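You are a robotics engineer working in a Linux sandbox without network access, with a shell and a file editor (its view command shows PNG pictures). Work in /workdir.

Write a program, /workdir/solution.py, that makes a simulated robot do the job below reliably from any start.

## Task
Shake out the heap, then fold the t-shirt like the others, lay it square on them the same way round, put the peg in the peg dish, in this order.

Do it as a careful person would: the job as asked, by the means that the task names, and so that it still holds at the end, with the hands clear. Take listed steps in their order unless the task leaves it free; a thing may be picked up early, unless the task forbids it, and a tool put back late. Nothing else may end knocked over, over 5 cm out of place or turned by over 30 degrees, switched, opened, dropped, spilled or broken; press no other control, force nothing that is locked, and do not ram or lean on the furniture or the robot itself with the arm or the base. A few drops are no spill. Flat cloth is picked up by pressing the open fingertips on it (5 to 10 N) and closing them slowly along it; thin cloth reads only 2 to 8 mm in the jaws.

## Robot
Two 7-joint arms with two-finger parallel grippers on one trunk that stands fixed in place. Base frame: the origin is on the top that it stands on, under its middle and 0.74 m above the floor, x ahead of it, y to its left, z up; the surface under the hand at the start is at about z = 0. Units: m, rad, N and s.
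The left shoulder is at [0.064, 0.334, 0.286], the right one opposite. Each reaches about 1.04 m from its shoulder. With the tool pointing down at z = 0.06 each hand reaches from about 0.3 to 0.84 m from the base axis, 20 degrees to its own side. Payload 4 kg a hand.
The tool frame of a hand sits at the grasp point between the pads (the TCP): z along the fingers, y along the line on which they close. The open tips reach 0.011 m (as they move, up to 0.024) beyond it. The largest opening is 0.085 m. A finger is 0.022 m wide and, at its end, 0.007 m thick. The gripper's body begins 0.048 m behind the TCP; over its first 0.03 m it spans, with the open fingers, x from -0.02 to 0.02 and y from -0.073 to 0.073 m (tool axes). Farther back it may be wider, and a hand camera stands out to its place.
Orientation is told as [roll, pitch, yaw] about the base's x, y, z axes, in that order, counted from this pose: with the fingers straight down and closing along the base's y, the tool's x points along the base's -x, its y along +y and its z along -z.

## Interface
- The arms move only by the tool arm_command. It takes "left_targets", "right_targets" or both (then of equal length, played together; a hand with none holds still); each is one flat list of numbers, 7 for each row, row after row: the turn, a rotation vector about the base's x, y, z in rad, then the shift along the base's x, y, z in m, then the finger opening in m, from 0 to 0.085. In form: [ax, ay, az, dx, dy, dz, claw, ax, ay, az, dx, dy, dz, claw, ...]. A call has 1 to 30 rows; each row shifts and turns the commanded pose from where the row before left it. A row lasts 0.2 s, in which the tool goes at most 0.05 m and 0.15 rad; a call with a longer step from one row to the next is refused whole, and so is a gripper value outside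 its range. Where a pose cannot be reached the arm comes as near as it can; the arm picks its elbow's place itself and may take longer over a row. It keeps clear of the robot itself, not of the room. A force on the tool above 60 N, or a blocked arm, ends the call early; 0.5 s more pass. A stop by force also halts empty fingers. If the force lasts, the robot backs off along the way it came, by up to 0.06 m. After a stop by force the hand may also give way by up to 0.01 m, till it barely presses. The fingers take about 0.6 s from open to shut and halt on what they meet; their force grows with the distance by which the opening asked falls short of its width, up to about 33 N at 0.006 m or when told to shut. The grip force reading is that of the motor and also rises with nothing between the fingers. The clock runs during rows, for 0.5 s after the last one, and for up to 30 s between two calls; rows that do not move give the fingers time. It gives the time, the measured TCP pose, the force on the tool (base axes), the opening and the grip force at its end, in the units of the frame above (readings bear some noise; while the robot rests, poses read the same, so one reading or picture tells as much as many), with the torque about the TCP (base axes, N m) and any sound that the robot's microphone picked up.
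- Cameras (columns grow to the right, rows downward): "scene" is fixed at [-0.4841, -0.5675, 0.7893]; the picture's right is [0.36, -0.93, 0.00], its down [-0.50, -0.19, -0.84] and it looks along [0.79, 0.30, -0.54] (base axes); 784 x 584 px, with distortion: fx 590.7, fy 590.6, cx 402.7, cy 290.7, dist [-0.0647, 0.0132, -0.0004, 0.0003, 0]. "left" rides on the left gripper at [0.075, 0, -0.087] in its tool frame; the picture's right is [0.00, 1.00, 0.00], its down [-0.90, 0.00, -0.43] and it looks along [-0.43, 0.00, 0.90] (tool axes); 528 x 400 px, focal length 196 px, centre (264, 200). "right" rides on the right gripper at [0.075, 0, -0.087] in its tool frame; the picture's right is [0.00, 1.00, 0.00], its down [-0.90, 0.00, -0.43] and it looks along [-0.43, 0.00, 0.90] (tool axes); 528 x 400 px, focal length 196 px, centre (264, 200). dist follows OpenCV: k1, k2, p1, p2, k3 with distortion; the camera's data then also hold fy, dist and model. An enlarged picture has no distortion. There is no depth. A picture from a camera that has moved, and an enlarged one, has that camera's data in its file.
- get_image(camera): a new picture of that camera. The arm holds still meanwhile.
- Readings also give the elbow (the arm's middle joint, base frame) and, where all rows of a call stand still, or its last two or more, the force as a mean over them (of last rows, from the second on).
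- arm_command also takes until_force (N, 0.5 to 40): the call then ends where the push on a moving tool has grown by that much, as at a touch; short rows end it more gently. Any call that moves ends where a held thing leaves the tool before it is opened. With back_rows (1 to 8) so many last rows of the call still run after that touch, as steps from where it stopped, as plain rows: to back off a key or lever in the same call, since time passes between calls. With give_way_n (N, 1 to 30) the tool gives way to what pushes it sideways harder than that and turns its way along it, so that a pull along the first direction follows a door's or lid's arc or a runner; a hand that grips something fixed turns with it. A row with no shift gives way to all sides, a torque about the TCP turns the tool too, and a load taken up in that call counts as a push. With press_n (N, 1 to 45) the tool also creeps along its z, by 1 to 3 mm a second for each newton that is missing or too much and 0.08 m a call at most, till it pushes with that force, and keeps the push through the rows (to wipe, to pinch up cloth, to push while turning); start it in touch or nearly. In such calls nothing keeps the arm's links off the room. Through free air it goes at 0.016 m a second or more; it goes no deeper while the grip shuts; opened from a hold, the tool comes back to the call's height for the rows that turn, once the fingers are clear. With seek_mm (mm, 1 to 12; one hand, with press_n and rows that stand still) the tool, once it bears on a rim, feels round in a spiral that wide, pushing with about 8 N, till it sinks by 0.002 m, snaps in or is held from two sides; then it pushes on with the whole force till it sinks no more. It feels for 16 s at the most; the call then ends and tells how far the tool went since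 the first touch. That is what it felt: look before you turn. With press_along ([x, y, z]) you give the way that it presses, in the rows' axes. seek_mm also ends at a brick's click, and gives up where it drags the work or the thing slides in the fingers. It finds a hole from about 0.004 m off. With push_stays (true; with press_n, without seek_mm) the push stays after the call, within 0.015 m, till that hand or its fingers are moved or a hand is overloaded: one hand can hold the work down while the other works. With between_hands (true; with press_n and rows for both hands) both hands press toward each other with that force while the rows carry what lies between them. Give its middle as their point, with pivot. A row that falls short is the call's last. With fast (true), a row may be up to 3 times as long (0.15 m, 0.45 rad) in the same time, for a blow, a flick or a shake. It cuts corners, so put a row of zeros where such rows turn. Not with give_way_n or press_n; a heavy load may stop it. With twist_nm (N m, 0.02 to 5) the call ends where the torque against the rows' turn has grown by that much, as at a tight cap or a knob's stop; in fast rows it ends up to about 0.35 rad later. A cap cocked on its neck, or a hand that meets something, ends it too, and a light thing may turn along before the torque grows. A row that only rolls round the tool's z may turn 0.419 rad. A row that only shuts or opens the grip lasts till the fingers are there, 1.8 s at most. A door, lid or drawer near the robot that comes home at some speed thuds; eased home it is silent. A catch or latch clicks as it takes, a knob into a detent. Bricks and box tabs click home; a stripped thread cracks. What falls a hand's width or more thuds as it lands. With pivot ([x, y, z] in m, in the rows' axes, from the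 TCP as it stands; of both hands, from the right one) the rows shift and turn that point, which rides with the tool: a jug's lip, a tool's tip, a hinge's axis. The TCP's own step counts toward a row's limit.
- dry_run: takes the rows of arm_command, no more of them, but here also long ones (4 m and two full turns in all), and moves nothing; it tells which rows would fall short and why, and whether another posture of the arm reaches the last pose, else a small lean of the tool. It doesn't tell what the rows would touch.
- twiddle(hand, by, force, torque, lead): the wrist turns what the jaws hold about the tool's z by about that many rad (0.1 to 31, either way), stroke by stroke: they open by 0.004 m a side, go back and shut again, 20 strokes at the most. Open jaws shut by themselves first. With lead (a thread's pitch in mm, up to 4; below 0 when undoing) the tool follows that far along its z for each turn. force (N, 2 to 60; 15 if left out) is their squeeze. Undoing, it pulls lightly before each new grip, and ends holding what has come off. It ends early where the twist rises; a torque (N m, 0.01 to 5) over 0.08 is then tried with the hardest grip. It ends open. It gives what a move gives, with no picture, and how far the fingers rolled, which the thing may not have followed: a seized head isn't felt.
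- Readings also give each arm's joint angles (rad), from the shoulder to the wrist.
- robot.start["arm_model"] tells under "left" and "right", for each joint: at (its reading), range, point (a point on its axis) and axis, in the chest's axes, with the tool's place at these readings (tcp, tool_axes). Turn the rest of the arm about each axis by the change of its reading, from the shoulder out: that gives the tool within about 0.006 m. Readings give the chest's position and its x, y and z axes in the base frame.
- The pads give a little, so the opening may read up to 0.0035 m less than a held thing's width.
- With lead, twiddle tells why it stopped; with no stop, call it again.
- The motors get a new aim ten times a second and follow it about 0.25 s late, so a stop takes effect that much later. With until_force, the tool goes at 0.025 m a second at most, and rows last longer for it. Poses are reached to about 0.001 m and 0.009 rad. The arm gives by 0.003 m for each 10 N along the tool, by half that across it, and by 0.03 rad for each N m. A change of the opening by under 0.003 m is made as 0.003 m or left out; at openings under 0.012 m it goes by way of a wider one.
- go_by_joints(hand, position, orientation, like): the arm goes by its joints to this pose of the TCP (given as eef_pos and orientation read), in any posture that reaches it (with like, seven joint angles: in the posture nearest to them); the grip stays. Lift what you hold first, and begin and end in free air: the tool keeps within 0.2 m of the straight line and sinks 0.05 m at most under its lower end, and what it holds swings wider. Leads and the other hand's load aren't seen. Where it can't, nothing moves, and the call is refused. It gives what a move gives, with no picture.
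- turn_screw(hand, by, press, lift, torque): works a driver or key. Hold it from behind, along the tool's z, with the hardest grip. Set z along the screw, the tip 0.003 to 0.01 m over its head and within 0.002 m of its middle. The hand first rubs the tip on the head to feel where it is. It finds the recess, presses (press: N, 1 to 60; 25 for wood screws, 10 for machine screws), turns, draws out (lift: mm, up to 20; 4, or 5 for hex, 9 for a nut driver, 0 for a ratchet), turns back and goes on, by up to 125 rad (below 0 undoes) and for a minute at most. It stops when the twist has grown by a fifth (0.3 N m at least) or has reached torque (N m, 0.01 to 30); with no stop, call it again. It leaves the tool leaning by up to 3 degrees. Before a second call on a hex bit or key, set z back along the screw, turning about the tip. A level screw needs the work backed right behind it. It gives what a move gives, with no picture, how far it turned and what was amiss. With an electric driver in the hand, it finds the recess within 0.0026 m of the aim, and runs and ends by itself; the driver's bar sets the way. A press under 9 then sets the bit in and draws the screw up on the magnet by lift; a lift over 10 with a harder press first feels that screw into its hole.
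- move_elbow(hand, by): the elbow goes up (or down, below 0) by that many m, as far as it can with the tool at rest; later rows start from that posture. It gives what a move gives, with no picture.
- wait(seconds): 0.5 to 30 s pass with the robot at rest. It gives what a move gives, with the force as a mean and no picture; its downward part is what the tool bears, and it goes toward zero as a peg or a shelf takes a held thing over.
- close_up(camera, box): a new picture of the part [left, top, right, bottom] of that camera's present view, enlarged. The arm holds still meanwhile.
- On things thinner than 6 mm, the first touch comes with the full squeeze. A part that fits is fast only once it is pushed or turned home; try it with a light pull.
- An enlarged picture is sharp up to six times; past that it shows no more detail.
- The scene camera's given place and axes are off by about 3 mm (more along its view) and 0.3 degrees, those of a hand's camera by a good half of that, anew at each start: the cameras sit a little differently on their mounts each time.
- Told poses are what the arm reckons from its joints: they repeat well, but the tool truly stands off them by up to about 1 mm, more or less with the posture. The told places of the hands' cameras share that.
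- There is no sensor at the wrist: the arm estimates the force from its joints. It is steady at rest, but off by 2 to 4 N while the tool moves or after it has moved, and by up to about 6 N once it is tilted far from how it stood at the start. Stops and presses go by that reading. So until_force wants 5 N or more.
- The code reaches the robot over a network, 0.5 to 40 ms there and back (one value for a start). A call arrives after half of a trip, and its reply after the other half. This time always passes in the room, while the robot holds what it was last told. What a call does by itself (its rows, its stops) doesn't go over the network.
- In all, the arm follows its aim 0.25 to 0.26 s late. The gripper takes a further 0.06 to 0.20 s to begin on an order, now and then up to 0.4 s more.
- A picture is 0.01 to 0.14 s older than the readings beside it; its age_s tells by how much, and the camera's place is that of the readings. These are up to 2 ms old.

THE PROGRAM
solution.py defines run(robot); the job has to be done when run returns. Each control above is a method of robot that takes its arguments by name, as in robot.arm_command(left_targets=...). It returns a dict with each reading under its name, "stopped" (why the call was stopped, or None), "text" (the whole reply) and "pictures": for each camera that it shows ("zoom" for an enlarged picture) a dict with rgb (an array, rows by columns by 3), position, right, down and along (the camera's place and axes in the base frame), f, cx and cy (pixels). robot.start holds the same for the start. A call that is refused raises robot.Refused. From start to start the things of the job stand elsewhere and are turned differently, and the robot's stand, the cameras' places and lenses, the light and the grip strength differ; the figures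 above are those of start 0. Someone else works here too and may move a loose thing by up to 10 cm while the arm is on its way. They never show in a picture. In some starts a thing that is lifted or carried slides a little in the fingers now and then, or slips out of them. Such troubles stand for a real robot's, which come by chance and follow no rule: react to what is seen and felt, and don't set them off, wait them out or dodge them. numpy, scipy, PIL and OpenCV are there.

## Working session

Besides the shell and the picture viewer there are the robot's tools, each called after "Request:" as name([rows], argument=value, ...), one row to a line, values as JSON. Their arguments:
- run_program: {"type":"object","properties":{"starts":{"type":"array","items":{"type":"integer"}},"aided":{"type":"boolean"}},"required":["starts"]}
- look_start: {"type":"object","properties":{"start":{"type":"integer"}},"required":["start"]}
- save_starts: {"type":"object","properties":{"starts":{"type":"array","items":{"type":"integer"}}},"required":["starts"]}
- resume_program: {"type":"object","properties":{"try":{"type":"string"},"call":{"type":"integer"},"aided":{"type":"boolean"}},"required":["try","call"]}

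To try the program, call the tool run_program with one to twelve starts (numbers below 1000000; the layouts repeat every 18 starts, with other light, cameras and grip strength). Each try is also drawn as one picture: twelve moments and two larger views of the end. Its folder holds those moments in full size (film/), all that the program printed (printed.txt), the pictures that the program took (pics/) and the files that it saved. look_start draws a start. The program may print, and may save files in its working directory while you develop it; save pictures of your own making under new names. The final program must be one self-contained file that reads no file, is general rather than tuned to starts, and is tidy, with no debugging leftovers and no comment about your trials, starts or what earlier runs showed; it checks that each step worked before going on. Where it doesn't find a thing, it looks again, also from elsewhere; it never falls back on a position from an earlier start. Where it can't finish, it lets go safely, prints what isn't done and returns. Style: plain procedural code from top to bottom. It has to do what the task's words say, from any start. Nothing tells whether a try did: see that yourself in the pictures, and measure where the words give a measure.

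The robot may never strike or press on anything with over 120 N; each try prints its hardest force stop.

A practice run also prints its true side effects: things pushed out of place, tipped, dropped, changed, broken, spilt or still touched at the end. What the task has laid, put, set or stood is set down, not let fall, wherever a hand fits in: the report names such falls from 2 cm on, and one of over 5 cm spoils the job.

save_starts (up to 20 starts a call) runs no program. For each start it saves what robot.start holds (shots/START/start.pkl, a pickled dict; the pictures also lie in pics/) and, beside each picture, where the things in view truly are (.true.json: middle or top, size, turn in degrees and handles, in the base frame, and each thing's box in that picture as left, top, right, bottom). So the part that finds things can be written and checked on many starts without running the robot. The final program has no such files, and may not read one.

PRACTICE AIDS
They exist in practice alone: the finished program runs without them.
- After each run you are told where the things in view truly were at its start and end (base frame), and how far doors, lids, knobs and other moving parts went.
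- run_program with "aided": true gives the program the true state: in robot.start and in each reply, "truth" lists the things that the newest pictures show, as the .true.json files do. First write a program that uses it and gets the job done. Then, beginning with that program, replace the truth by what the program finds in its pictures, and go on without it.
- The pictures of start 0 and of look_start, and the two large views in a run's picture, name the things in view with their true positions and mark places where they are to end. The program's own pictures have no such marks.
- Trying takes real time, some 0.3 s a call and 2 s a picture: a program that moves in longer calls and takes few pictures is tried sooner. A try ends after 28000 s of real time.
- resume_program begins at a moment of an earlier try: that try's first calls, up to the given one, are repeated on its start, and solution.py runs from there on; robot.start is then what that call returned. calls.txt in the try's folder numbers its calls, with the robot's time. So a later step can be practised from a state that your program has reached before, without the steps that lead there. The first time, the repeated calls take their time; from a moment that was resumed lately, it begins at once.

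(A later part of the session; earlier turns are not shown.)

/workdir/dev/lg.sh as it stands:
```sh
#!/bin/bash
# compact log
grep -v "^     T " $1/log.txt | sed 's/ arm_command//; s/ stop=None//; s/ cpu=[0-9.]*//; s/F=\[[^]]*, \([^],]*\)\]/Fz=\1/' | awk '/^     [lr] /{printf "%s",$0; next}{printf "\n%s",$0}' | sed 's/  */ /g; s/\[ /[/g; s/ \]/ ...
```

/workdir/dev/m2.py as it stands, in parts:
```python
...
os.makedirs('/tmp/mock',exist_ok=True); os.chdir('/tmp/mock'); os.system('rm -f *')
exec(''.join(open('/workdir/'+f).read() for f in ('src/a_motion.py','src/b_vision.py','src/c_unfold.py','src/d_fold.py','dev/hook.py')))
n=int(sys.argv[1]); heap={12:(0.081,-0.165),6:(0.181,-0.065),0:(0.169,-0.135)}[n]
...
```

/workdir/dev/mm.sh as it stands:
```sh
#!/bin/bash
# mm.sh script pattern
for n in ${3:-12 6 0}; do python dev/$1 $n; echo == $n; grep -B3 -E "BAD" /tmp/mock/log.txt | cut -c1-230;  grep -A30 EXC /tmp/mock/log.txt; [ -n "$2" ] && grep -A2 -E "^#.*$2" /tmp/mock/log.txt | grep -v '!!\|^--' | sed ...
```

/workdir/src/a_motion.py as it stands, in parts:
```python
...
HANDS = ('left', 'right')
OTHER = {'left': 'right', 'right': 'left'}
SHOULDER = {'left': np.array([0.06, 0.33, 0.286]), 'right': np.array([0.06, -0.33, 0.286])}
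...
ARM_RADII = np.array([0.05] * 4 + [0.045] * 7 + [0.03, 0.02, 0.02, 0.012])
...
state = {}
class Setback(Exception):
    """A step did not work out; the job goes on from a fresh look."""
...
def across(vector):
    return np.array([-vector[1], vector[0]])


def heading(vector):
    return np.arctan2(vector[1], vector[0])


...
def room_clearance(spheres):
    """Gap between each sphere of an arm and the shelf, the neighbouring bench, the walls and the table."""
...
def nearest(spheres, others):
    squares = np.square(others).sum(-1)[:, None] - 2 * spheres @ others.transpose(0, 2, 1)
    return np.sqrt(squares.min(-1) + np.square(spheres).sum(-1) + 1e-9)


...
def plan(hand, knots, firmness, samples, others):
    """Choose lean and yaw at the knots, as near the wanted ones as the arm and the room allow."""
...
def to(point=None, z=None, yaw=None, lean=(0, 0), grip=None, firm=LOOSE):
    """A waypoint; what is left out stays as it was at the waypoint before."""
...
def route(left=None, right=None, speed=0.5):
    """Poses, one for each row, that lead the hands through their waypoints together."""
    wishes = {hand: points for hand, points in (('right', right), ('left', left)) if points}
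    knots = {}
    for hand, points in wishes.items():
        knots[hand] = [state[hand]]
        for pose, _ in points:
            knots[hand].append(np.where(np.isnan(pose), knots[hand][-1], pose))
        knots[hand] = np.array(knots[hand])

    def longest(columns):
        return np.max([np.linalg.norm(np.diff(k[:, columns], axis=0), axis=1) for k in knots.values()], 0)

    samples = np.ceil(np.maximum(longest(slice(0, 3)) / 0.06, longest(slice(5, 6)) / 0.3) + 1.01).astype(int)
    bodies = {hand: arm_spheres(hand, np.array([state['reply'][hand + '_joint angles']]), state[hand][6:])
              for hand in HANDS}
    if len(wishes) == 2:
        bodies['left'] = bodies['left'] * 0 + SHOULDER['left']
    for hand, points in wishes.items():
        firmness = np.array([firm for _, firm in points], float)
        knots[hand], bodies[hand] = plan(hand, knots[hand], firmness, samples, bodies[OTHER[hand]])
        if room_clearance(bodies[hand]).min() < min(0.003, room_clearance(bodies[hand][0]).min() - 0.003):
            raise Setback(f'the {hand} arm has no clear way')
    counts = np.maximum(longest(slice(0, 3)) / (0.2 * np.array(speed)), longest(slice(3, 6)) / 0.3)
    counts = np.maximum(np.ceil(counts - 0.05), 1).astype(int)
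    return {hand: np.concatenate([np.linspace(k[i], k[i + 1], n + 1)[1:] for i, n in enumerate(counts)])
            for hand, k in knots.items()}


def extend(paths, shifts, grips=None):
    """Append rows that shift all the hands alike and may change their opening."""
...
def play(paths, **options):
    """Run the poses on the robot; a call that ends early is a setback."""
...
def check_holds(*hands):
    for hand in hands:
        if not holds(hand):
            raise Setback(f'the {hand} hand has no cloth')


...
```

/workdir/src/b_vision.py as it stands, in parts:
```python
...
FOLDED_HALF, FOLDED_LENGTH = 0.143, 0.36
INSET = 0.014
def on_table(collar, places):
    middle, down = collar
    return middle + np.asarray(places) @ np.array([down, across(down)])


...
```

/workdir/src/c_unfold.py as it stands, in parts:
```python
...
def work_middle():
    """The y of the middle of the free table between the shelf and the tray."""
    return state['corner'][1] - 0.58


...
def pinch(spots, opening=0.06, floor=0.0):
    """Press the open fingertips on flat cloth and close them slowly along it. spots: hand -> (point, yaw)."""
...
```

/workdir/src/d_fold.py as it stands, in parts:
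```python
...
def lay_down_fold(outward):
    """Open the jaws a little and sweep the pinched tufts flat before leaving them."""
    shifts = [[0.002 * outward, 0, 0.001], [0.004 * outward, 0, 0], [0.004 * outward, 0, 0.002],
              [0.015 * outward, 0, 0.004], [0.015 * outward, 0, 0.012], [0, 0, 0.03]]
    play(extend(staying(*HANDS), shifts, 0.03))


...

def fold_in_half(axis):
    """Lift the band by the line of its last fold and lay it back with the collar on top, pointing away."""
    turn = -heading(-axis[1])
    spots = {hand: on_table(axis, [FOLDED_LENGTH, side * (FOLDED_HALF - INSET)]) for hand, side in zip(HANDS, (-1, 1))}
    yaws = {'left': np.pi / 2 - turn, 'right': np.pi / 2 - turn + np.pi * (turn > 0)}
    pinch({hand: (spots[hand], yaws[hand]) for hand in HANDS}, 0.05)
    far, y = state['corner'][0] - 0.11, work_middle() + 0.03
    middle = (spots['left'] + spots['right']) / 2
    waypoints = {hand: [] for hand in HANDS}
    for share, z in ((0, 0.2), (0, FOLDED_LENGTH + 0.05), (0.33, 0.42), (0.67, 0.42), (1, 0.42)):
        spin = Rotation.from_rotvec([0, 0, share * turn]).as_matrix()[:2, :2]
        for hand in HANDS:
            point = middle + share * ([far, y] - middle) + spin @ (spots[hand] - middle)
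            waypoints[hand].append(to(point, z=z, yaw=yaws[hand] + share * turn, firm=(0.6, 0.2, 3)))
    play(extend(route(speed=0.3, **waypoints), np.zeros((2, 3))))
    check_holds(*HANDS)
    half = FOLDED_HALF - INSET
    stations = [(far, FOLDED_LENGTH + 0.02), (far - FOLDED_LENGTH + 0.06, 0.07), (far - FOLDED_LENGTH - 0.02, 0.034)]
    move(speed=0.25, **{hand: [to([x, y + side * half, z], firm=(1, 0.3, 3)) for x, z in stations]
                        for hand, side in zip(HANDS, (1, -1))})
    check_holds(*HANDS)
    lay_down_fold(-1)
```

```bash
cd /workdir; dev/mm.sh m2.py "." 12 | tail -62 | cut -c1-330 | sed 's/attempt>//; s/\[[0-9]*s t=/[t=/; s/cpu=[0-9.]*//'
```

```text
     !! BAD dt=3.6 arm=0.173 {'left': {'err': 0.004, 'room': -0.033, 'j6': 0.748, 'lim': -0.004}, 'right': {'err': 0.0, 'room': 0.128, 'j6': 0.895, 'lim': 0.231}}
#55 [t=130.4 ] get_image overview>photograph
BAD setback the left arm has no clear way

#1 [t=2.1 ] begin rows=8 l [ 0.36 -0.001 0.36 ] o=[-0.01 -0. 1.56] q=[ 1.12 0.33 0.44 1.31 -0.15 1.54 0.89] r [ 0.359 -0.5 0.36 ] o=[ 0.19 -0.64 2.18] q=[ 0.31 -0.14 0.22 2.03 0.74 1.2 -1.31] 
#2 [t=3.6 ] take_heap>overview rows=5 l [0.19 0.066 0.38 ] o=[-0.23 0.1 1.99] q=[ 1.34 0.1 0.43 1.56 -0.17 1.71 0.24] r [ 0.33 -0.149 0.5 ] o=[0.15 0. 3.14] q=[ 0.65 -0.02 -0.03 1.27 0.09 1.77 -0.65] 
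#3 [t=3.6 ] get_image take_heap>overview>photograph 
#4 [t=6.6 ] take_heap rows=12 r [ 0.08 -0.164 0.099] o=[-0.05 -0.34 4.59] q=[ 1.25 0.38 -0.24 2.37 0.1 0.75 -0.12] 
#5 [t=11.1 ] draw_out>take_lowest_tip rows=18 l [0.19 0.066 0.38 ] o=[-0.02 -0.41 2. ] q=[ 1.25 -0.31 0.29 1.94 -0.17 1.17 0.23] r [ 0.47 -0.019 0.68 ] o=[0.98 0.51 3.82] q=[ 0.92 -0.11 0.07 1.31 0.43 0.92 -0.24] 
#6 [t=14.0 ] draw_out>take_lowest_tip rows=12 l [ 0.381 -0.002 0.36 ] o=[ 0.25 -0.23 2.34] q=[ 1.12 0.11 0.34 1.63 -0.02 1.07 0.02] r [ 0.36 -0.419 0.165] o=[-0.1 -0.21 3.81] q=[0.33 0.29 0.51 2.11 0.11 0.85 0.75] 
#7 [t=14.0 ] get_image draw_out>take_lowest_tip>photograph 
#8 [t=16.5 ] draw_out>take_lowest_tip>pinch rows=10 l [ 0.436 -0.148 0.019] o=[0.02 0.07 1.3 ] q=[ 0.96 1.03 0.07 1.14 -0.01 1.02 0.92] 
#9 [t=18.8 ] draw_out>take_lowest_tip>pinch rows=9 l [ 0.436 -0.148 0.026] o=[0.02 0.07 1.3 ] q=[ 0.96 1.02 0.07 1.14 -0.01 1.03 0.92] 
#10 [t=20.5 ] draw_out>let_go rows=6 r [ 0.365 -0.409 0.217] o=[-0.1 -0.21 3.81] q=[0.38 0.2 0.51 2.01 0.14 1.04 0.71] 
#11 [t=26.1 ] draw_out>take_lowest_tip rows=19 l [ 0.47 -0.279 0.88 ] o=[ 0.94 -1.33 1.83] q=[ 1.07 0.43 0.22 0.48 -0.14 0.6 0.38] r [ 0.3 -0.6 0.4] o=[ 0.27 -0.49 2.4 ] q=[-0.08 -0.3 0.39 1.94 0.48 1.05 -0.41] 
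#12 [t=29.2 ] draw_out>take_lowest_tip rows=13 l [0.27 0.071 0.377] o=[-0.01 0. 1.83] q=[ 1.1 0.05 0.23 1.59 -0.01 1.51 0.44] r [ 0.346 -0.248 0.36 ] o=[0.29 0.04 3.42] q=[ 0.39 -0.25 0.04 1.94 0.07 1.17 -0.09] 
#13 [t=29.2 ] get_image draw_out>take_lowest_tip>photograph 
#14 [t=31.9 ] draw_out>take_lowest_tip>pinch rows=11 r [ 0.461 -0.288 0.02 ] o=[-0.05 0.09 2.09] q=[ 0.15 0.71 0.17 1.96 -0.39 0.56 -0.73] 
#15 [t=34.2 ] draw_out>take_lowest_tip>pinch rows=9 r [ 0.461 -0.288 0.027] o=[-0.05 0.09 2.09] q=[ 0.15 0.69 0.18 1.96 -0.38 0.58 -0.74] 
#16 [t=37.9 ] draw_out>lay_out rows=15 l [0.179 0.136 0.47 ] o=[-0.14 -0.16 1.69] q=[ 1.07 -0.22 0.24 1.55 -0.16 1.79 0.57] r [ 0.179 -0.554 0.47 ] o=[-0.03 -0.37 1.96] q=[-0.02 -0.39 0.36 1.67 0.49 1.7 -0.72] 
#17 [t=41.2 ] draw_out>lay_out rows=14 l [0.559 0.261 0.03 ] o=[0.28 0.78 1.57] q=[0.85 1.03 0.42 1.64 0.62 0.83 0.48] r [ 0.559 -0.429 0.03 ] o=[0.02 0.06 1.57] q=[-0.16 0.8 0.12 1.63 -0.23 0.72 -1.14] 
#18 [t=42.9 ] draw_out>lay_out>let_go rows=6 l [0.546 0.226 0.067] o=[0.28 0.78 1.57] q=[0.9 0.97 0.39 1.61 0.59 0.95 0.51] r [ 0.558 -0.432 0.083] o=[0.02 0.06 1.57] q=[-0.16 0.71 0.14 1.6 -0.21 0.84 -1.16] 
#19 [t=44.8 ] overview rows=7 l [0.19 0.066 0.38 ] o=[-0.1 0.13 2. ] q=[ 1.25 0.07 0.19 1.57 -0.04 1.67 0.08] r [ 0.33 -0.149 0.5 ] o=[0.14 0.01 3.14] q=[ 0.39 -0.02 -0.26 1.27 0.07 1.77 -0.64] 
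#20 [t=44.8 ] get_image overview>photograph 
#21 [t=47.6 ] lay_open>pinch_pair>pinch rows=11 l [0.554 0.241 0.021] o=[0.32 0.59 1.07] q=[0.85 0.95 0.45 1.76 0.56 0.6 1.02] r [ 0.274 -0.274 0.021] o=[-0.13 -0.23 4.21] q=[ 0.37 0.61 -0.11 2.4 0.55 0.41 0.06] 
#22 [t=49.9 ] lay_open>pinch_pair>pinch rows=9 l [0.554 0.241 0.028] o=[0.32 0.59 1.07] q=[0.85 0.94 0.45 1.76 0.56 0.62 1.03] r [ 0.274 -0.274 0.028] o=[-0.13 -0.23 4.21] q=[ 0.36 0.59 -0.13 2.39 0.54 0.44 0.08] 
#23 [t=54.5 ] lay_open>lay_out rows=18 l [0.219 0.136 0.69 ] o=[ 0.1 -0.77 1.55] q=[ 0.83 -0.3 0.42 1.06 -0.56 1.87 0.89] r [ 0.219 -0.444 0.588] o=[ 0.36 -0.09 3.76] q=[-0.15 -0.41 0.27 1.26 0.05 1.91 1.06] 
#24 [t=58.2 ] lay_open>lay_out rows=16 l [0.559 0.151 0.03 ] o=[0.33 0.43 1.57] q=[0.85 0.9 0.32 1.66 0.5 0.66 0.52] r [ 0.559 -0.429 0.03 ] o=[ 0.02 -0.06 4.71] q=[-0.09 0.79 0.12 1.66 -0.04 0.66 1.78] 
#25 [t=59.9 ] lay_open>lay_out>let_go rows=6 l [0.543 0.131 0.076] o=[0.33 0.43 1.57] q=[0.89 0.81 0.3 1.65 0.48 0.78 0.54] r [ 0.558 -0.426 0.083] o=[ 0.02 -0.06 4.71] q=[-0.08 0.7 0.13 1.64 -0.03 0.78 1.77] 
#26 [t=62.5 ] overview rows=7 l [0.19 0.066 0.38 ] o=[-0.09 0.05 2. ] q=[ 1.19 0.01 0.14 1.62 -0.05 1.59 0.09] r [ 0.33 -0.149 0.5 ] o=[0.14 0.02 3.16] q=[ 0.74 -0.03 0.09 1.28 0.07 1.77 -0.62] 
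#27 [t=62.5 ] get_image overview>photograph 
#28 [t=65.1 ] lay_open>pinch_pair>pinch rows=10 l [0.274 0.066 0.02 ] o=[-0.09 0.17 2.07] q=[ 1.04 0.69 0.17 2.03 -0.13 0.63 0.29] r [ 0.554 -0.449 0.02 ] o=[ 0.08 -0.15 2.07] q=[ 0.04 0.79 0.3 1.77 -0.17 0.5 -0.77] 
#29 [t=67.4 ] lay_open>pinch_pair>pinch rows=9 l [0.274 0.066 0.027] o=[-0.09 0.17 2.07] q=[ 1.04 0.68 0.18 2.02 -0.13 0.65 0.29] r [ 0.554 -0.449 0.027] o=[ 0.08 -0.15 2.07] q=[ 0.04 0.78 0.31 1.77 -0.16 0.51 -0.77] 
#30 [t=71.7 ] lay_open>lay_out rows=17 l [0.219 0.156 0.588] o=[ 0.04 -0.42 1.85] q=[ 0.92 -0.29 0.31 1.24 -0.24 1.89 0.56] r [ 0.219 -0.424 0.69 ] o=[1.16 0.07 1.86] q=[-0.09 -0.79 0.41 1.47 -0.28 1.39 -0.84] 
#31 [t=75.4 ] lay_open>lay_out rows=16 l [0.559 0.156 0.03 ] o=[0.42 0.33 1.57] q=[0.82 0.84 0.31 1.81 0.69 0.45 0.31] r [ 0.559 -0.424 0.03 ] o=[0.02 0.12 1.57] q=[-0.1 0.82 0.26 1.63 -0.45 0.78 -0.95] 
#32 [t=77.1 ] lay_open>lay_out>let_go rows=6 l [0.539 0.14 0.076] o=[0.42 0.33 1.57] q=[0.85 0.73 0.27 1.83 0.66 0.57 0.35] r [ 0.558 -0.43 0.082] o=[0.02 0.12 1.57] q=[-0.09 0.73 0.3 1.59 -0.41 0.9 -0.99] 
#33 [t=78.8 ] overview rows=6 l [0.19 0.066 0.38 ] o=[ 0.01 -0.01 2. ] q=[ 1.15 -0.05 0.04 1.68 0.01 1.51 0.03] r [ 0.33 -0.149 0.5 ] o=[0.14 0.02 3.14] q=[ 0.54 -0.02 -0.12 1.27 0.07 1.77 -0.63] 
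#34 [t=78.8 ] get_image overview>photograph 
#35 [t=81.8 ] lay_open>pinch_pair>pinch rows=12 l [0.274 0.146 0.021] o=[0.01 0.26 1.54] q=[0.99 0.64 0.14 2.23 0.19 0.47 0.55] r [ 0.254 -0.454 0.021] o=[0.01 0.27 1.54] q=[-0.62 0.62 0.28 2.41 -0.81 0.48 0.05] 
#36 [t=84.1 ] lay_open>pinch_pair>pinch rows=9 l [0.274 0.146 0.028] o=[0.01 0.26 1.54] q=[0.99 0.62 0.14 2.23 0.19 0.5 0.55] r [ 0.254 -0.454 0.028] o=[0.01 0.27 1.54] q=[-0.6 0.6 0.31 2.41 -0.78 0.51 0.02] 
#37 [t=88.0 ] lay_open>lay_out rows=15 l [0.219 0.156 0.588] o=[ 0.08 -0.38 1.75] q=[ 0.95 -0.29 0.25 1.22 -0.17 1.89 0.63] r [ 0.219 -0.444 0.588] o=[0.75 0.08 1.93] q=[-0.81 -0.46 0.43 1.5 -0.56 1.81 -0.2 ] 
#38 [t=91.5 ] lay_open>lay_out rows=15 l [0.559 0.171 0.03 ] o=[0.43 0.37 1.57] q=[0.83 0.85 0.32 1.83 0.73 0.46 0.29] r [ 0.559 -0.429 0.03 ] o=[0.05 0.32 1.57] q=[-0.35 0.86 0.07 1.58 -0.5 0.85 -0.81] 
#39 [t=93.2 ] lay_open>lay_out>let_go rows=6 l [0.539 0.154 0.075] o=[0.42 0.37 1.57] q=[0.86 0.74 0.28 1.84 0.69 0.58 0.32] r [ 0.556 -0.445 0.08 ] o=[0.05 0.32 1.57] q=[-0.36 0.78 0.09 1.54 -0.46 0.98 -0.84] 
#40 [t=94.9 ] overview rows=6 l [0.19 0.066 0.38 ] o=[ 0.01 -0. 2. ] q=[ 1.17 -0.05 0.04 1.68 0.01 1.51 0.02] r [ 0.33 -0.149 0.5 ] o=[0.14 0.02 3.14] q=[ 0.32 -0.02 -0.32 1.27 0.06 1.77 -0.63] 
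#41 [t=94.9 ] get_image overview>photograph 
#42 [t=97.8 ] fold_sides>pinch_pair>pinch rows=12 l [0.274 0.146 0.023] o=[0.01 0.26 1.54] q=[0.99 0.64 0.14 2.23 0.19 0.48 0.55] r [ 0.254 -0.454 0.023] o=[0.01 0.27 1.54] q=[-0.7 0.6 0.16 2.4 -0.7 0.43 -0.08] 
#43 [t=99.9 ] fold_sides>pinch_pair>pinch rows=8 l [0.274 0.146 0.028] o=[0.01 0.26 1.54] q=[0.99 0.62 0.14 2.23 0.19 0.5 0.55] r [ 0.254 -0.454 0.028] o=[0.01 0.27 1.54] q=[-0.69 0.59 0.18 2.4 -0.68 0.45 -0.1 ] 
#44 [t=103.5 ] fold_sides rows=15 l [0.322 0.136 0.568] o=[ 0.5 -0.24 1.68] q=[ 1.13 -0.28 0.17 1.38 0.3 1.54 0.58] r [ 0.322 -0.464 0.568] o=[0.74 0.05 1.93] q=[-0.8 -0.35 0.21 1.54 -0.57 1.55 -0.3 ] 
#45 [t=107.4 ] fold_sides rows=17 l [0.283 0.166 0.032] o=[0.04 0.46 1.57] q=[0.98 0.7 0.04 2.13 0.41 0.72 0.25] r [ 0.283 -0.434 0.032] o=[-0.09 0.34 1.57] q=[-0.64 0.62 0.08 2.27 -0.44 0.59 -0.46] 
#46 [t=109.3 ] fold_sides>lay_down_fold rows=7 l [0.243 0.166 0.081] o=[0.04 0.46 1.57] q=[ 1.05 0.55 -0.01 2.17 0.35 0.84 0.23] r [ 0.243 -0.434 0.081] o=[-0.09 0.34 1.57] q=[-0.67 0.45 0.14 2.33 -0.35 0.71 -0.46] 
#47 [t=111.3 ] overview rows=7 l [0.19 0.066 0.38 ] o=[ 0.05 -0.22 2. ] q=[ 1.06 -0.21 0.01 1.83 -0.06 1.3 0.1 ] r [ 0.33 -0.149 0.5 ] o=[0.14 0.03 3.14] q=[ 0.19 -0.02 -0.43 1.27 0.05 1.76 -0.61] 
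#48 [t=111.3 ] get_image overview>photograph 
#49 [t=114.4 ] fold_in_half>pinch rows=10 l [ 0.295 -0.184 0.023] o=[0.32 0. 3.14] q=[ 1.42 0.89 0.19 1.55 0.28 0.65 -1.52] r [ 0.553 -0.184 0.023] o=[ 0.46 -0.01 3.14] q=[ 0.24 0.75 -0.22 2.06 1.88 0.33 -2.19] 
#50 [t=116.5 ] fold_in_half>pinch rows=8 l [ 0.295 -0.184 0.028] o=[0.32 0. 3.14] q=[ 1.42 0.88 0.18 1.54 0.27 0.66 -1.52] r [ 0.553 -0.184 0.028] o=[ 0.46 -0.01 3.14] q=[ 0.25 0.74 -0.21 2.06 1.85 0.32 -2.16] 
#51 [t=121.2 ] fold_in_half rows=17 l [0.534 0.01 0.42 ] o=[ 1.2 -0.39 1.58] q=[ 2.9 -0.25 1.89 2.13 2.03 0.82 -0.9 ] r [ 0.534 -0.248 0.42 ] o=[ 0.27 -0.32 1.58] q=[ 0.35 0.29 -0.11 1.24 0.43 1.51 -2.02] 
#52 [t=125.2 ] fold_in_half rows=14 l [0.267 0.051 0.082] o=[0.06 0.08 1.58] q=[ 3.05 -1.01 1.66 2.36 1.4 0.99 -0.95] r [ 0.154 -0.248 0.034] o=[-0.24 -0.52 1.58] q=[ 0.81 0.72 -0.21 2.39 0.35 0.66 -2.91] 
#53 [t=126.9 ] let_go rows=6 l [0.264 0.061 0.134] o=[ 0.05 -0.2 1.84] q=[ 2.95 -0.92 1.48 2.32 1.18 1.05 -0.82] r [ 0.165 -0.223 0.079] o=[-0.24 -0.52 1.58] q=[ 0.77 0.59 -0.27 2.29 0.27 0.88 -2.84] 
#54 [t=130.4 ] overview rows=11 l [0.19 0.066 0.38 ] o=[ 0.3 -0.38 2.03] q=[ 2.88 -0.72 0.59 2.04 0.86 1.65 -1.2 ] r [ 0.33 -0.149 0.5 ] o=[ 0.16 -0. 3.12] q=[ 0.36 -0.02 -0.31 1.27 0.09 1.77 -0.66] 
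#55 [t=130.4 ] get_image overview>photograph BAD setback the left arm has no clear way 
#56 [t=132.1 ] let_go rows=6 l [0.176 0.084 0.427] o=[ 0.3 -0.38 2.03] q=[ 2.85 -0.68 0.47 1.91 0.79 1.77 -1.16] r [ 0.322 -0.149 0.552] o=[ 0.16 -0. 3.12] q=[ 0.39 0.02 -0.32 1.05 0.12 1.95 -0.68] 
#57 [t=133.0 ] overview rows=2 l [0.19 0.066 0.38 ] o=[ 0.33 -0.32 2. ] q=[ 2.9 -0.66 0.64 2.01 0.84 1.67 -1.14] r [ 0.33 -0.149 0.5 ] o=[0.14 0. 3.14] q=[ 0.36 -0.01 -0.3 1.26 0.08 1.78 -0.64] 
#58 [t=133.0 ] get_image overview>photograph
```

```bash
cd /workdir; dev/lg.sh runs/009_start12 | cut -c1-300
```

```text
#1 [3s t=2.2] begin rows=8 l [0.36 -0. 0.36] o=[-0.01 -0. 1.56] Fz=0.5 w=0.0852 f=0.0 q=[1.1 0.33 0.42 1.31 -0.14 1.54 0.88] r [0.361 -0.5 0.36] o=[0.19 -0.64 2.18] Fz=-0.2 w=0.0852 f=0.1 q=[0.28 -0.13 0.2 2.02 0.73 1.2 -1.29]
#2 [7s t=4.7] take_heap>overview rows=5 l [0.191 0.065 0.38] o=[-0.23 0.1 1.99] Fz=-0.1 w=0.0852 f=0.0 q=[1.27 0.1 0.36 1.56 -0.17 1.71 0.24] r [0.329 -0.15 0.499] o=[0.15 0. 3.14] Fz=0.4 w=0.0852 f=0.0 q=[0.58 -0.03 -0.09 1.28 0.09 1.77 -0.65]
#3 [8s t=0.0] get_image take_heap>overview>photograph 
#4 [32s t=8.2] take_heap rows=12 r [0.076 -0.162 0.099] o=[-0.04 -0.34 4.62] Fz=0.3 w=0.0444 f=1.5 q=[1.44 0.36 -0.03 2.38 0.01 0.75 0.]
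#5 [91s t=13.9] draw_out>take_lowest_tip rows=18 l [0.189 0.067 0.38] o=[-0.03 -0.41 2.] Fz=0.0 w=0.0852 f=0.1 q=[1.26 -0.32 0.3 1.95 -0.17 1.17 0.23] r [0.469 -0.019 0.679] o=[1.01 0.45 3.88] Fz=0.2 w=0.0072 f=15.7 q=[1.07 -0.1 0.15 1.3 0.55 0.97 -0.25]
#6 [131s t=17.7] draw_out>take_lowest_tip rows=12 l [0.38 -0.003 0.36] o=[0.26 -0.23 2.34] Fz=0.4 w=0.0852 f=0.1 q=[1.09 0.11 0.3 1.63 -0. 1.07 0.01] r [0.361 -0.419 0.166] o=[-0.12 -0.22 3.87] Fz=0.5 w=0.0072 f=15.6 q=[0.39 0.3 0.57 2.1 0.09 0.87 0.84]
#7 [132s t=0.0] get_image draw_out>take_lowest_tip>photograph 
#8 [166s t=20.4] draw_out>take_lowest_tip>pinch rows=10 l [0.423 -0.173 0.02] o=[0. -0. 1.3] Fz=4.0 w=0.0608 f=0.3 q=[0.94 1.02 -0.01 1.14 0.01 0.98 0.89]
#9 [210s t=23.9] draw_out>take_lowest_tip>pinch rows=9 l [0.422 -0.173 0.026] o=[-0. -0. 1.3] Fz=-0.9 w=0.0048 f=21.7 q=[0.94 1.02 -0.01 1.13 0.01 1. 0.88]
#10 [237s t=26.3] draw_out>let_go rows=6 r [0.366 -0.408 0.217] o=[-0.11 -0.22 3.87] Fz=0.1 w=0.0504 f=0.0 q=[0.43 0.21 0.57 2. 0.13 1.06 0.79]
#11 [327s t=33.7] draw_out>take_lowest_tip rows=19 l [0.47 -0.279 0.879] o=[0.97 -1.31 1.88] Fz=-1.3 w=0.0048 f=22.3 q=[1.05 0.43 0.14 0.48 -0.01 0.6 0.28] r [0.3 -0.6 0.4] o=[0.27 -0.49 2.4] Fz=0.6 w=0.0852 f=0.1 q=[-0.08 -0.31 0.4 1.94 0.48 1.04 -0.4]
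#12 [355s t=37.7] draw_out>take_lowest_tip rows=13 l [0.269 0.072 0.378] o=[0. 0. 1.88] Fz=-1.0 w=0.0048 f=21.7 q=[0.99 0.04 0.11 1.58 0. 1.52 0.38] r [0.346 -0.248 0.359] o=[0.29 0.04 3.42] Fz=0.7 w=0.0852 f=0.1 q=[0.39 -0.24 0.04 1.93 0.08 1.17 -0.09]
#13 [356s t=0.0] get_image draw_out>take_lowest_tip>photograph 
#14 [372s t=40.5] draw_out>take_lowest_tip>pinch rows=11 r [0.526 -0.325 0.022] o=[-0.03 0.06 2.09] Fz=5.3 w=0.06 f=0.7 q=[0.11 0.78 0.22 1.76 -0.34 0.68 -0.74]
#15 [398s t=44.2] draw_out>take_lowest_tip>pinch rows=9 r [0.525 -0.325 0.028] o=[-0.03 0.06 2.09] Fz=2.1 w=0.0044 f=21.9 q=[0.11 0.76 0.22 1.76 -0.34 0.68 -0.73]
#16 [430s t=48.1] draw_out>lay_out rows=15 l [0.19 0.132 0.5] o=[-0.06 -0.32 1.77] Fz=-0.9 w=0.0048 f=22.2 q=[1.02 -0.3 0.25 1.53 -0.2 1.72 0.54] r [0.19 -0.558 0.499] o=[-0.02 -0.41 1.97] Fz=-2.0 w=0.0044 f=21.8 q=[-0.02 -0.35 0.33 1.58 0.52 1.74 -0.7]
#17 [460s t=51.6] draw_out>lay_out rows=13 l [0.554 0.241 0.03] o=[0.18 0.77 1.57] Fz=-1.2 w=0.0048 f=21.7 q=[0.85 1.05 0.43 1.53 0.46 0.94 0.67] r [0.554 -0.45 0.03] o=[0. 0.13 1.57] Fz=2.7 w=0.0044 f=22.2 q=[-0.18 0.83 0.21 1.59 -0.36 0.81 -0.98]
#18 [471s t=54.0] draw_out>lay_out>let_go rows=6 l [0.546 0.208 0.067] o=[0.18 0.77 1.57] Fz=0.2 w=0.05 f=0.0 q=[0.89 1. 0.42 1.48 0.44 1.07 0.69] r [0.555 -0.455 0.083] o=[-0. 0.12 1.57] Fz=-0.5 w=0.05 f=0.1 q=[-0.19 0.74 0.23 1.55 -0.34 0.93 -1.]
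#19 [473s t=56.3] look>overview rows=7 l [0.189 0.066 0.381] o=[-0.17 0.14 1.99] Fz=-0.3 w=0.0852 f=0.0 q=[1.26 0.1 0.25 1.54 -0.09 1.71 0.14] r [0.329 -0.15 0.5] o=[0.14 0.01 3.14] Fz=0.3 w=0.0848 f=0.0 q=[0.46 -0.03 -0.19 1.27 0.07 1.77 -0.63]
#20 [474s t=0.0] get_image look>overview>photograph 
#21 [475s t=0.0] close_up look>enlarge 
area 0.198264 1.2551142665326207 [0.284 0.001] [0.718 0.696]
#22 [485s t=59.5] open_out>pinch rows=12 l [0.325 0.017 0.023] o=[-0.12 0.12 2.34] Fz=9.2 w=0.0612 f=3.5 q=[1.05 0.77 0.3 1.81 -0.3 0.78 0.22] r [0.559 -0.454 0.022] o=[0.03 0.07 1.57] Fz=6.9 w=0.0608 f=1.3 q=[-0.18 0.83 0.18 1.61 -0.32 0.73 -1.02]
#23 [574s t=67.0] open_out>pinch rows=9 l [0.326 0.017 0.029] o=[-0.12 0.12 2.34] Fz=5.2 w=0.006 f=13.6 q=[1.05 0.76 0.3 1.81 -0.3 0.79 0.21] r [0.558 -0.455 0.027] o=[0.02 0.08 1.57] Fz=4.0 w=0.0068 f=9.6 q=[-0.19 0.82 0.18 1.61 -0.32 0.74 -1.02]
#24 [633s t=71.8] open_out>lay_out rows=18 l [0.188 0.131 0.657] o=[-0.06 -0.77 1.89] Fz=-0.7 w=0.0048 f=21.0 q=[0.87 -0.34 0.43 1.21 -0.6 1.87 0.52] r [0.19 -0.396 0.659] o=[0.98 0.15 1.62] Fz=-0.4 w=0.006 f=7.4 q=[-0.28 -0.72 0.45 1.42 -0.42 1.67 -0.99]
#25 [667s t=75.7] open_out>lay_out rows=15 l [0.555 0.131 0.035] o=[0.14 0.65 1.57] Fz=10.4 w=0.0044 f=21.6 q=[0.85 1.06 0.3 1.28 0.37 1.15 0.7] r [0.554 -0.397 0.03] o=[-0. 0.22 1.57] Fz=2.1 w=0.006 f=6.9 q=[-0.13 0.83 0.23 1.62 -0.52 0.84 -0.9]
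#26 [683s t=77.4] open_out>lay_out>let_go rows=6 l [0.548 0.1 0.073] o=[0.15 0.65 1.57] Fz=-1.3 w=0.05 f=0.1 q=[0.88 1.03 0.28 1.19 0.35 1.29 0.72] r [0.554 -0.409 0.083] o=[0. 0.22 1.57] Fz=-0.3 w=0.0504 f=0.0 q=[-0.13 0.74 0.26 1.58 -0.48 0.96 -0.93]
#27 [688s t=79.6] look>overview rows=7 l [0.19 0.067 0.38] o=[-0.23 0.27 1.99] Fz=-2.0 w=0.0852 f=0.1 q=[1.21 0.2 0.21 1.46 -0.09 1.83 0.14] r [0.329 -0.148 0.499] o=[0.14 0.01 3.14] Fz=0.4 w=0.0848 f=0.1 q=[0.52 -0.02 -0.14 1.27 0.08 1.77 -0.64]
#28 [689s t=0.0] get_image look>overview>photograph 
#29 [690s t=0.0] close_up look>enlarge 
```

```bash
cd /workdir; python - <<'EOF'
import re
s=open('src/a_motion.py').read()
old=s[s.index("    if len(wishes) == 2:\n        bodies['left']"):s.index("    counts = np.maximum(longest(slice(0, 3)) / (0.2")]
new='''    order = list(wishes)
    if len(order) == 2:
        bodies['left'] = bodies['left'] * 0 + SHOULDER['left']
        order.append('right')
    wanted = dict(knots)
    for step, hand in enumerate(order):
        if step == 2 and (nearest(bodies['left'], bodies['right']) - ARM_RADII).min() > 0.085:
            break
        firmness = np.array([firm for _, firm in wishes[hand]], float)
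        knots[hand], bodies[hand] = plan(hand, wanted[hand], firmness, samples, bodies[OTHER[hand]])
    for hand in wishes:
        if room_clearance(bodies[hand]).min() < min(0.003, room_clearance(bodies[hand][0]).min() - 0.003):
            raise Setback(f'the {hand} arm has no clear way')
'''
s=s.replace(old,new); open('src/a_motion.py','w').write(s)
s=open('src/d_fold.py').read()
s=s[:s.index('def fold_in_half')]+'''def pinch_across(axis, down, inset, opening):
    """Pinch both edges of the folded shirt, so far down from its collar, with the jaws travelling along it."""
    facing = heading(-axis[1])
    yaws = facing + np.pi / 2, facing + np.pi * (0.5 if facing > 0.4 else 1.5)
    pinch({hand: (on_table(axis, [down, side * (FOLDED_HALF - inset)]), yaw)
           for hand, side, yaw in zip(HANDS, (-1, 1), yaws)}, opening)


def abreast(stations, speed):
    """Poses that take the line between the hands through stations: its middle and the way that it faces."""
    line = (state['left'] - state['right'])[:2]
    half, facing = np.linalg.norm(line) / 2, heading(-across(line))
    return route(speed=speed, **{
        hand: [to([x - side * half * np.sin(angle), y + side * half * np.cos(angle), z],
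                  yaw=state[hand][5] + angle - facing, firm=(0.6, 0.2, 3)) for x, y, z, angle in stations]
        for hand, side in zip(HANDS, (1, -1))})


def fold_in_half(axis):
    """Lift the band by the line of its last fold and lay it back with the collar on top, pointing away."""
    pinch_across(axis, FOLDED_LENGTH, INSET, 0.05)
    facing, (x, y) = heading(-axis[1]), on_table(axis, [FOLDED_LENGTH, 0])
    far, middle, top = state['corner'][0] - 0.07, work_middle() + 0.02, FOLDED_LENGTH + 0.06
    stations = [(x - 0.02, y, 0.18, facing), (far - 0.2, middle, top, 0.85 * facing), (far - 0.15, middle, top, 0.4 * facing),
                (far - 0.08, middle, top, 0), (far, middle, top - 0.02, 0)]
    play(extend(abreast(stations, 0.3), np.zeros((2, 3))))
    check_holds(*HANDS)
    stations = [(far, middle, FOLDED_LENGTH + 0.01, 0), (far - FOLDED_LENGTH + 0.06, middle, 0.07, 0),
                (far - FOLDED_LENGTH - 0.005, middle, 0.034, 0)]
    play(abreast(stations, 0.25))
    check_holds(*HANDS)
    lay_down_fold(-1)


'''
open('src/d_fold.py','w').write(s)
EOF
dev/mm.sh m2.py "fold_in_half" | cut -c1-330 | sed 's/attempt>//; s/\[[0-9]*s t=/[t=/; s/cpu=[0-9.]*//'
```

```text
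== 12
#51 [t=121.2 ] arm_command fold_in_half rows=19 stop=None 
     l [0.574 0.    0.4  ] o=[0.58 0.17 1.58] F=[0, 0, 0] w=0.003 f=0 q=[ 0.35  0.7  -1.11  1.05  1.23  1.67  0.37] 
     r [ 0.574 -0.258  0.4  ] o=[ 0.47 -0.11  1.57] F=[0, 0, 0] w=0.003 f=0 q=[ 0.11  0.19 -0.21  1.47  0.32  1.08 -1.96]
     !! BAD dt=4.7 arm=0.159 {'left': {'err': 0.0, 'room': 0.025, 'j6': 0.033, 'lim': 0.375}, 'right': {'err': 0.0, 'room': 0.03, 'j6': 0.295, 'lim': 0.411}}
--
     r [ 0.33  -0.149  0.5  ] o=[0.16 0.01 3.13] F=[0, 0, 0] w=0.085 f=0 q=[ 0.23 -0.02 -0.42  1.27  0.08  1.76 -0.65]
     !! ok dt=2.2 arm=0.192 {'left': {'err': 0.0, 'room': 0.033, 'j6': 1.349, 'lim': 0.449}, 'right': {'err': 0.0, 'room': 0.143, 'j6': 0.765, 'lim': 0.104}}
#55 [t=128.4 ] get_image overview>photograph
BAD setback the left arm has no clear way

#49 [t=114.4 ] fold_in_half>pinch_across>pinch rows=10 l [ 0.295 -0.184 0.023] o=[0.32 0. 3.14] q=[ 1.42 0.89 0.19 1.55 0.28 0.65 -1.52] r [ 0.553 -0.184 0.023] o=[ 0.46 -0.01 3.14] q=[ 0.24 0.75 -0.22 2.06 1.88 0.33 -2.19] 
#50 [t=116.5 ] fold_in_half>pinch_across>pinch rows=8 l [ 0.295 -0.184 0.028] o=[0.32 0. 3.14] q=[ 1.42 0.88 0.18 1.54 0.27 0.66 -1.52] r [ 0.553 -0.184 0.028] o=[ 0.46 -0.01 3.14] q=[ 0.25 0.74 -0.21 2.06 1.85 0.32 -2.16] 
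#51 [t=121.2 ] fold_in_half rows=19 l [0.574 0. 0.4 ] o=[0.58 0.17 1.58] q=[ 0.35 0.7 -1.11 1.05 1.23 1.67 0.37] r [ 0.574 -0.258 0.4 ] o=[ 0.47 -0.11 1.57] q=[ 0.11 0.19 -0.21 1.47 0.32 1.08 -1.96] 
#52 [t=124.3 ] fold_in_half rows=13 l [0.209 0. 0.034] o=[0.53 0.27 1.59] q=[ 1.01 1.05 -0.9 1.97 1.22 1.41 -1.1 ] r [ 0.209 -0.258 0.034] o=[-0.3 -0.28 1.57] q=[ 0.41 0.63 -0.22 2.39 0.34 0.57 -2.5 ] 
#53 [t=126.2 ] fold_in_half>lay_down_fold rows=7 l [0.169 0. 0.083] o=[0.53 0.27 1.59] q=[ 1.07 0.96 -0.99 1.95 1.09 1.49 -1.09] r [ 0.169 -0.258 0.083] o=[-0.3 -0.28 1.57] q=[ 0.41 0.44 -0.32 2.45 0.22 0.69 -2.5 ]
== 6
#21 [t=49.5 ] arm_command lay_open>pinch_pair>pinch rows=15 stop=None 
     l [0.652 0.347 0.021] o=[0.29 0.54 4.21] F=[0, 0, 0] w=0.06 f=0 q=[ 0.7   1.08  0.77  1.59 -0.13  0.5  -1.28] 
     r [ 0.372 -0.168  0.02 ] o=[-0.1  -0.18  4.21] F=[0, 0, 0] w=0.06 f=0 q=[ 0.44  0.71 -0.17  1.99  0.35  0.66  0.19]
     !! BAD dt=3.5 arm=0.144 {'left': {'err': 0.0, 'room': 0.008, 'j6': 0.498, 'lim': 0.36}, 'right': {'err': 0.0, 'room': 0.083, 'j6': 0.661, 'lim': 0.258}}
--
#56 [t=135.4 ] arm_command fold_in_half>pinch_across>pinch rows=13 stop=None 
     l [ 0.651 -0.038  0.022] o=[-0.04 -0.12 -0.01] F=[0, 0, 0] w=0.05 f=0 q=[ 0.67  1.24  0.6   0.73 -0.72  1.3   2.92] 
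     r [ 0.393 -0.038  0.022] o=[ 0.17 -0.    3.14] F=[0, 0, 0] w=0.05 f=0 q=[ 0.9   0.69  0.14  2.01  0.11  0.33 -0.9 ]
     !! BAD dt=4.5 arm=0.123 {'left': {'err': 0.0, 'room': 0.017, 'j6': 1.065, 'lim': 0.11}, 'right': {'err': 0.0, 'room': 0.088, 'j6': -0.219, 'lim': 0.126}}

#49 [t=117.7 ] fold_in_half>pinch_across>pinch rows=10 l [ 0.393 -0.078 0.023] o=[0.37 0. 3.14] q=[ 1.17 0.8 0.15 1.8 0.56 0.43 -1.57] r [ 0.651 -0.078 0.023] o=[ 0.47 -0. 3.14] q=[ 0.51 0.89 0.01 1.6 0.76 0.32 -1.2 ] 
#50 [t=119.8 ] fold_in_half>pinch_across>pinch rows=8 l [ 0.393 -0.078 0.028] o=[0.37 0. 3.14] q=[ 1.17 0.79 0.14 1.8 0.55 0.44 -1.56] r [ 0.651 -0.078 0.028] o=[ 0.47 -0. 3.14] q=[ 0.51 0.88 -0. 1.6 0.76 0.33 -1.19] 
#51 [t=124.2 ] fold_in_half rows=18 l [0.672 0.106 0.4 ] o=[0.48 0.06 1.57] q=[0.52 0.53 0.1 0.97 0.22 1.24 1.09] r [ 0.672 -0.152 0.4 ] o=[ 0.45 -0.03 1.57] q=[ 0.41 0.49 0.07 1. 0.15 1.24 -1.94] 
#52 [t=127.1 ] fold_in_half rows=12 l [0.307 0.106 0.034] o=[-0.06 0.22 1.57] q=[0.85 0.66 0.03 2.03 0.15 0.66 0.62] r [ 0.307 -0.152 0.034] o=[-0.17 -0.21 1.57] q=[ 0.67 0.65 -0. 2.07 0.09 0.68 -2.32] 
#53 [t=129.0 ] fold_in_half>lay_down_fold rows=7 l [0.267 0.106 0.083] o=[-0.06 0.22 1.57] q=[0.92 0.51 0.01 2.09 0.12 0.76 0.56] r [ 0.267 -0.152 0.083] o=[-0.17 -0.21 1.57] q=[ 0.73 0.5 -0.02 2.14 0.07 0.77 -2.37] 
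#56 [t=135.4 ] fold_in_half>pinch_across>pinch rows=13 l [ 0.651 -0.038 0.022] o=[-0.04 -0.12 -0.01] q=[ 0.67 1.24 0.6 0.73 -0.72 1.3 2.92] r [ 0.393 -0.038 0.022] o=[ 0.17 -0. 3.14] q=[ 0.9 0.69 0.14 2.01 0.11 0.33 -0.9 ] 
#57 [t=137.5 ] fold_in_half>pinch_across>pinch rows=8 l [ 0.651 -0.038 0.027] o=[-0.04 -0.12 -0.01] q=[ 0.67 1.23 0.6 0.73 -0.72 1.3 2.92] r [ 0.393 -0.038 0.027] o=[ 0.17 -0. 3.14] q=[ 0.9 0.68 0.14 2. 0.11 0.34 -0.9 ] 
#58 [t=141.7 ] fold_in_half rows=18 l [0.672 0.106 0.4 ] o=[ 0.36 -0.41 1.56] q=[ 0.62 0.58 0.86 1.06 -0.88 1.36 1.71] r [ 0.672 -0.152 0.4 ] o=[ 0.45 -0.11 4.71] q=[0.44 0.52 0.04 0.98 0.27 1.28 1.14] 
#59 [t=144.6 ] fold_in_half rows=12 l [0.307 0.106 0.034] o=[-0.22 -0.29 1.56] q=[ 0.84 0.7 0.6 2.23 -1.12 0.83 2.25] r [ 0.307 -0.152 0.034] o=[-0.16 -0.28 4.71] q=[ 0.7 0.68 -0.03 2.03 0.18 0.75 0.69] 
#60 [t=146.5 ] fold_in_half>lay_down_fold rows=7 l [0.267 0.107 0.083] o=[-0.22 -0.29 1.56] q=[ 0.96 0.52 0.67 2.31 -0.99 0.83 2.09] r [ 0.267 -0.152 0.083] o=[-0.16 -0.29 4.71] q=[ 0.75 0.53 -0.06 2.09 0.15 0.84 0.64]
== 0
#51 [t=122.7 ] arm_command fold_in_half rows=18 stop=None 
     l [ 0.666 -0.004  0.4  ] o=[0.79 0.06 1.57] F=[0, 0, 0] w=0.003 f=0 q=[-2.12 -0.58 -2.52  1.14  0.17  0.87  0.92] 
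     r [ 0.666 -0.262  0.4  ] o=[ 0.44 -0.07  1.57] F=[0, 0, 0] w=0.003 f=0 q=[ 0.2   0.41  0.03  1.14  0.14  1.17 -1.77]
     !! BAD dt=4.4 arm=0.122 {'left': {'err': 0.0, 'room': 0.036, 'j6': 0.656, 'lim': 0.502}, 'right': {'err': 0.0, 'room': 0.031, 'j6': 0.238, 'lim': 0.634}}
#52 [t=125.7 ] arm_command fold_in_half rows=12 stop=None 
     l [ 0.301 -0.004  0.034] o=[0.03 0.4  1.57] F=[0, 0, 0] w=0.003 f=0 q=[-1.84 -0.88 -2.72  1.62 -0.09  1.01  0.65] 
     r [ 0.301 -0.262  0.034] o=[-0.18 -0.1   1.57] F=[0, 0, 0] w=0.003 f=0 q=[ 0.3   0.57 -0.02  2.29  0.1   0.48 -1.98]
     !! BAD dt=3.0 arm=0.121 {'left': {'err': 0.0, 'room': 0.028, 'j6': 0.997, 'lim': 0.329}, 'right': {'err': 0.0, 'room': 0.032, 'j6': 0.484, 'lim': 0.237}}
--
     r [ 0.33  -0.153  0.5  ] o=[0.15 0.01 3.13] F=[0, 0, 0] w=0.085 f=0 q=[ 0.41 -0.03 -0.24  1.28  0.08  1.76 -0.64]
     !! ok dt=1.9 arm=0.139 {'left': {'err': 0.0, 'room': 0.111, 'j6': 1.094, 'lim': 0.356}, 'right': {'err': 0.0, 'room': 0.153, 'j6': 0.666, 'lim': 0.183}}
#55 [t=129.5 ] get_image overview>photograph
BAD setback the left arm has no clear way

#49 [t=116.1 ] fold_in_half>pinch_across>pinch rows=11 l [ 0.387 -0.188 0.023] o=[0.41 0. 3.14] q=[-1.68 -1.01 -2.57 1.43 -0.18 0.63 -1.03] r [ 0.645 -0.188 0.023] o=[ 0.45 -0. 3.14] q=[ 0.32 0.83 0.02 1.77 0.81 0.17 -1.09] 
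#50 [t=118.2 ] fold_in_half>pinch_across>pinch rows=8 l [ 0.387 -0.188 0.028] o=[0.41 0. 3.14] q=[-1.68 -1. -2.56 1.43 -0.18 0.63 -1.03] r [ 0.645 -0.188 0.028] o=[ 0.45 -0. 3.14] q=[ 0.31 0.82 0.01 1.77 0.81 0.18 -1.08] 
#51 [t=122.7 ] fold_in_half rows=18 l [ 0.666 -0.004 0.4 ] o=[0.79 0.06 1.57] q=[-2.12 -0.58 -2.52 1.14 0.17 0.87 0.92] r [ 0.666 -0.262 0.4 ] o=[ 0.44 -0.07 1.57] q=[ 0.2 0.41 0.03 1.14 0.14 1.17 -1.77] 
#52 [t=125.7 ] fold_in_half rows=12 l [ 0.301 -0.004 0.034] o=[0.03 0.4 1.57] q=[-1.84 -0.88 -2.72 1.62 -0.09 1.01 0.65] r [ 0.301 -0.262 0.034] o=[-0.18 -0.1 1.57] q=[ 0.3 0.57 -0.02 2.29 0.1 0.48 -1.98] 
#53 [t=127.6 ] fold_in_half>lay_down_fold rows=7 l [ 0.261 -0.004 0.083] o=[0.03 0.4 1.57] q=[-1.75 -0.77 -2.7 1.66 -0.08 1.1 0.6 ] r [ 0.261 -0.262 0.083] o=[-0.18 -0.1 1.57] q=[ 0.33 0.38 -0.04 2.37 0.08 0.6 -2.01]
```

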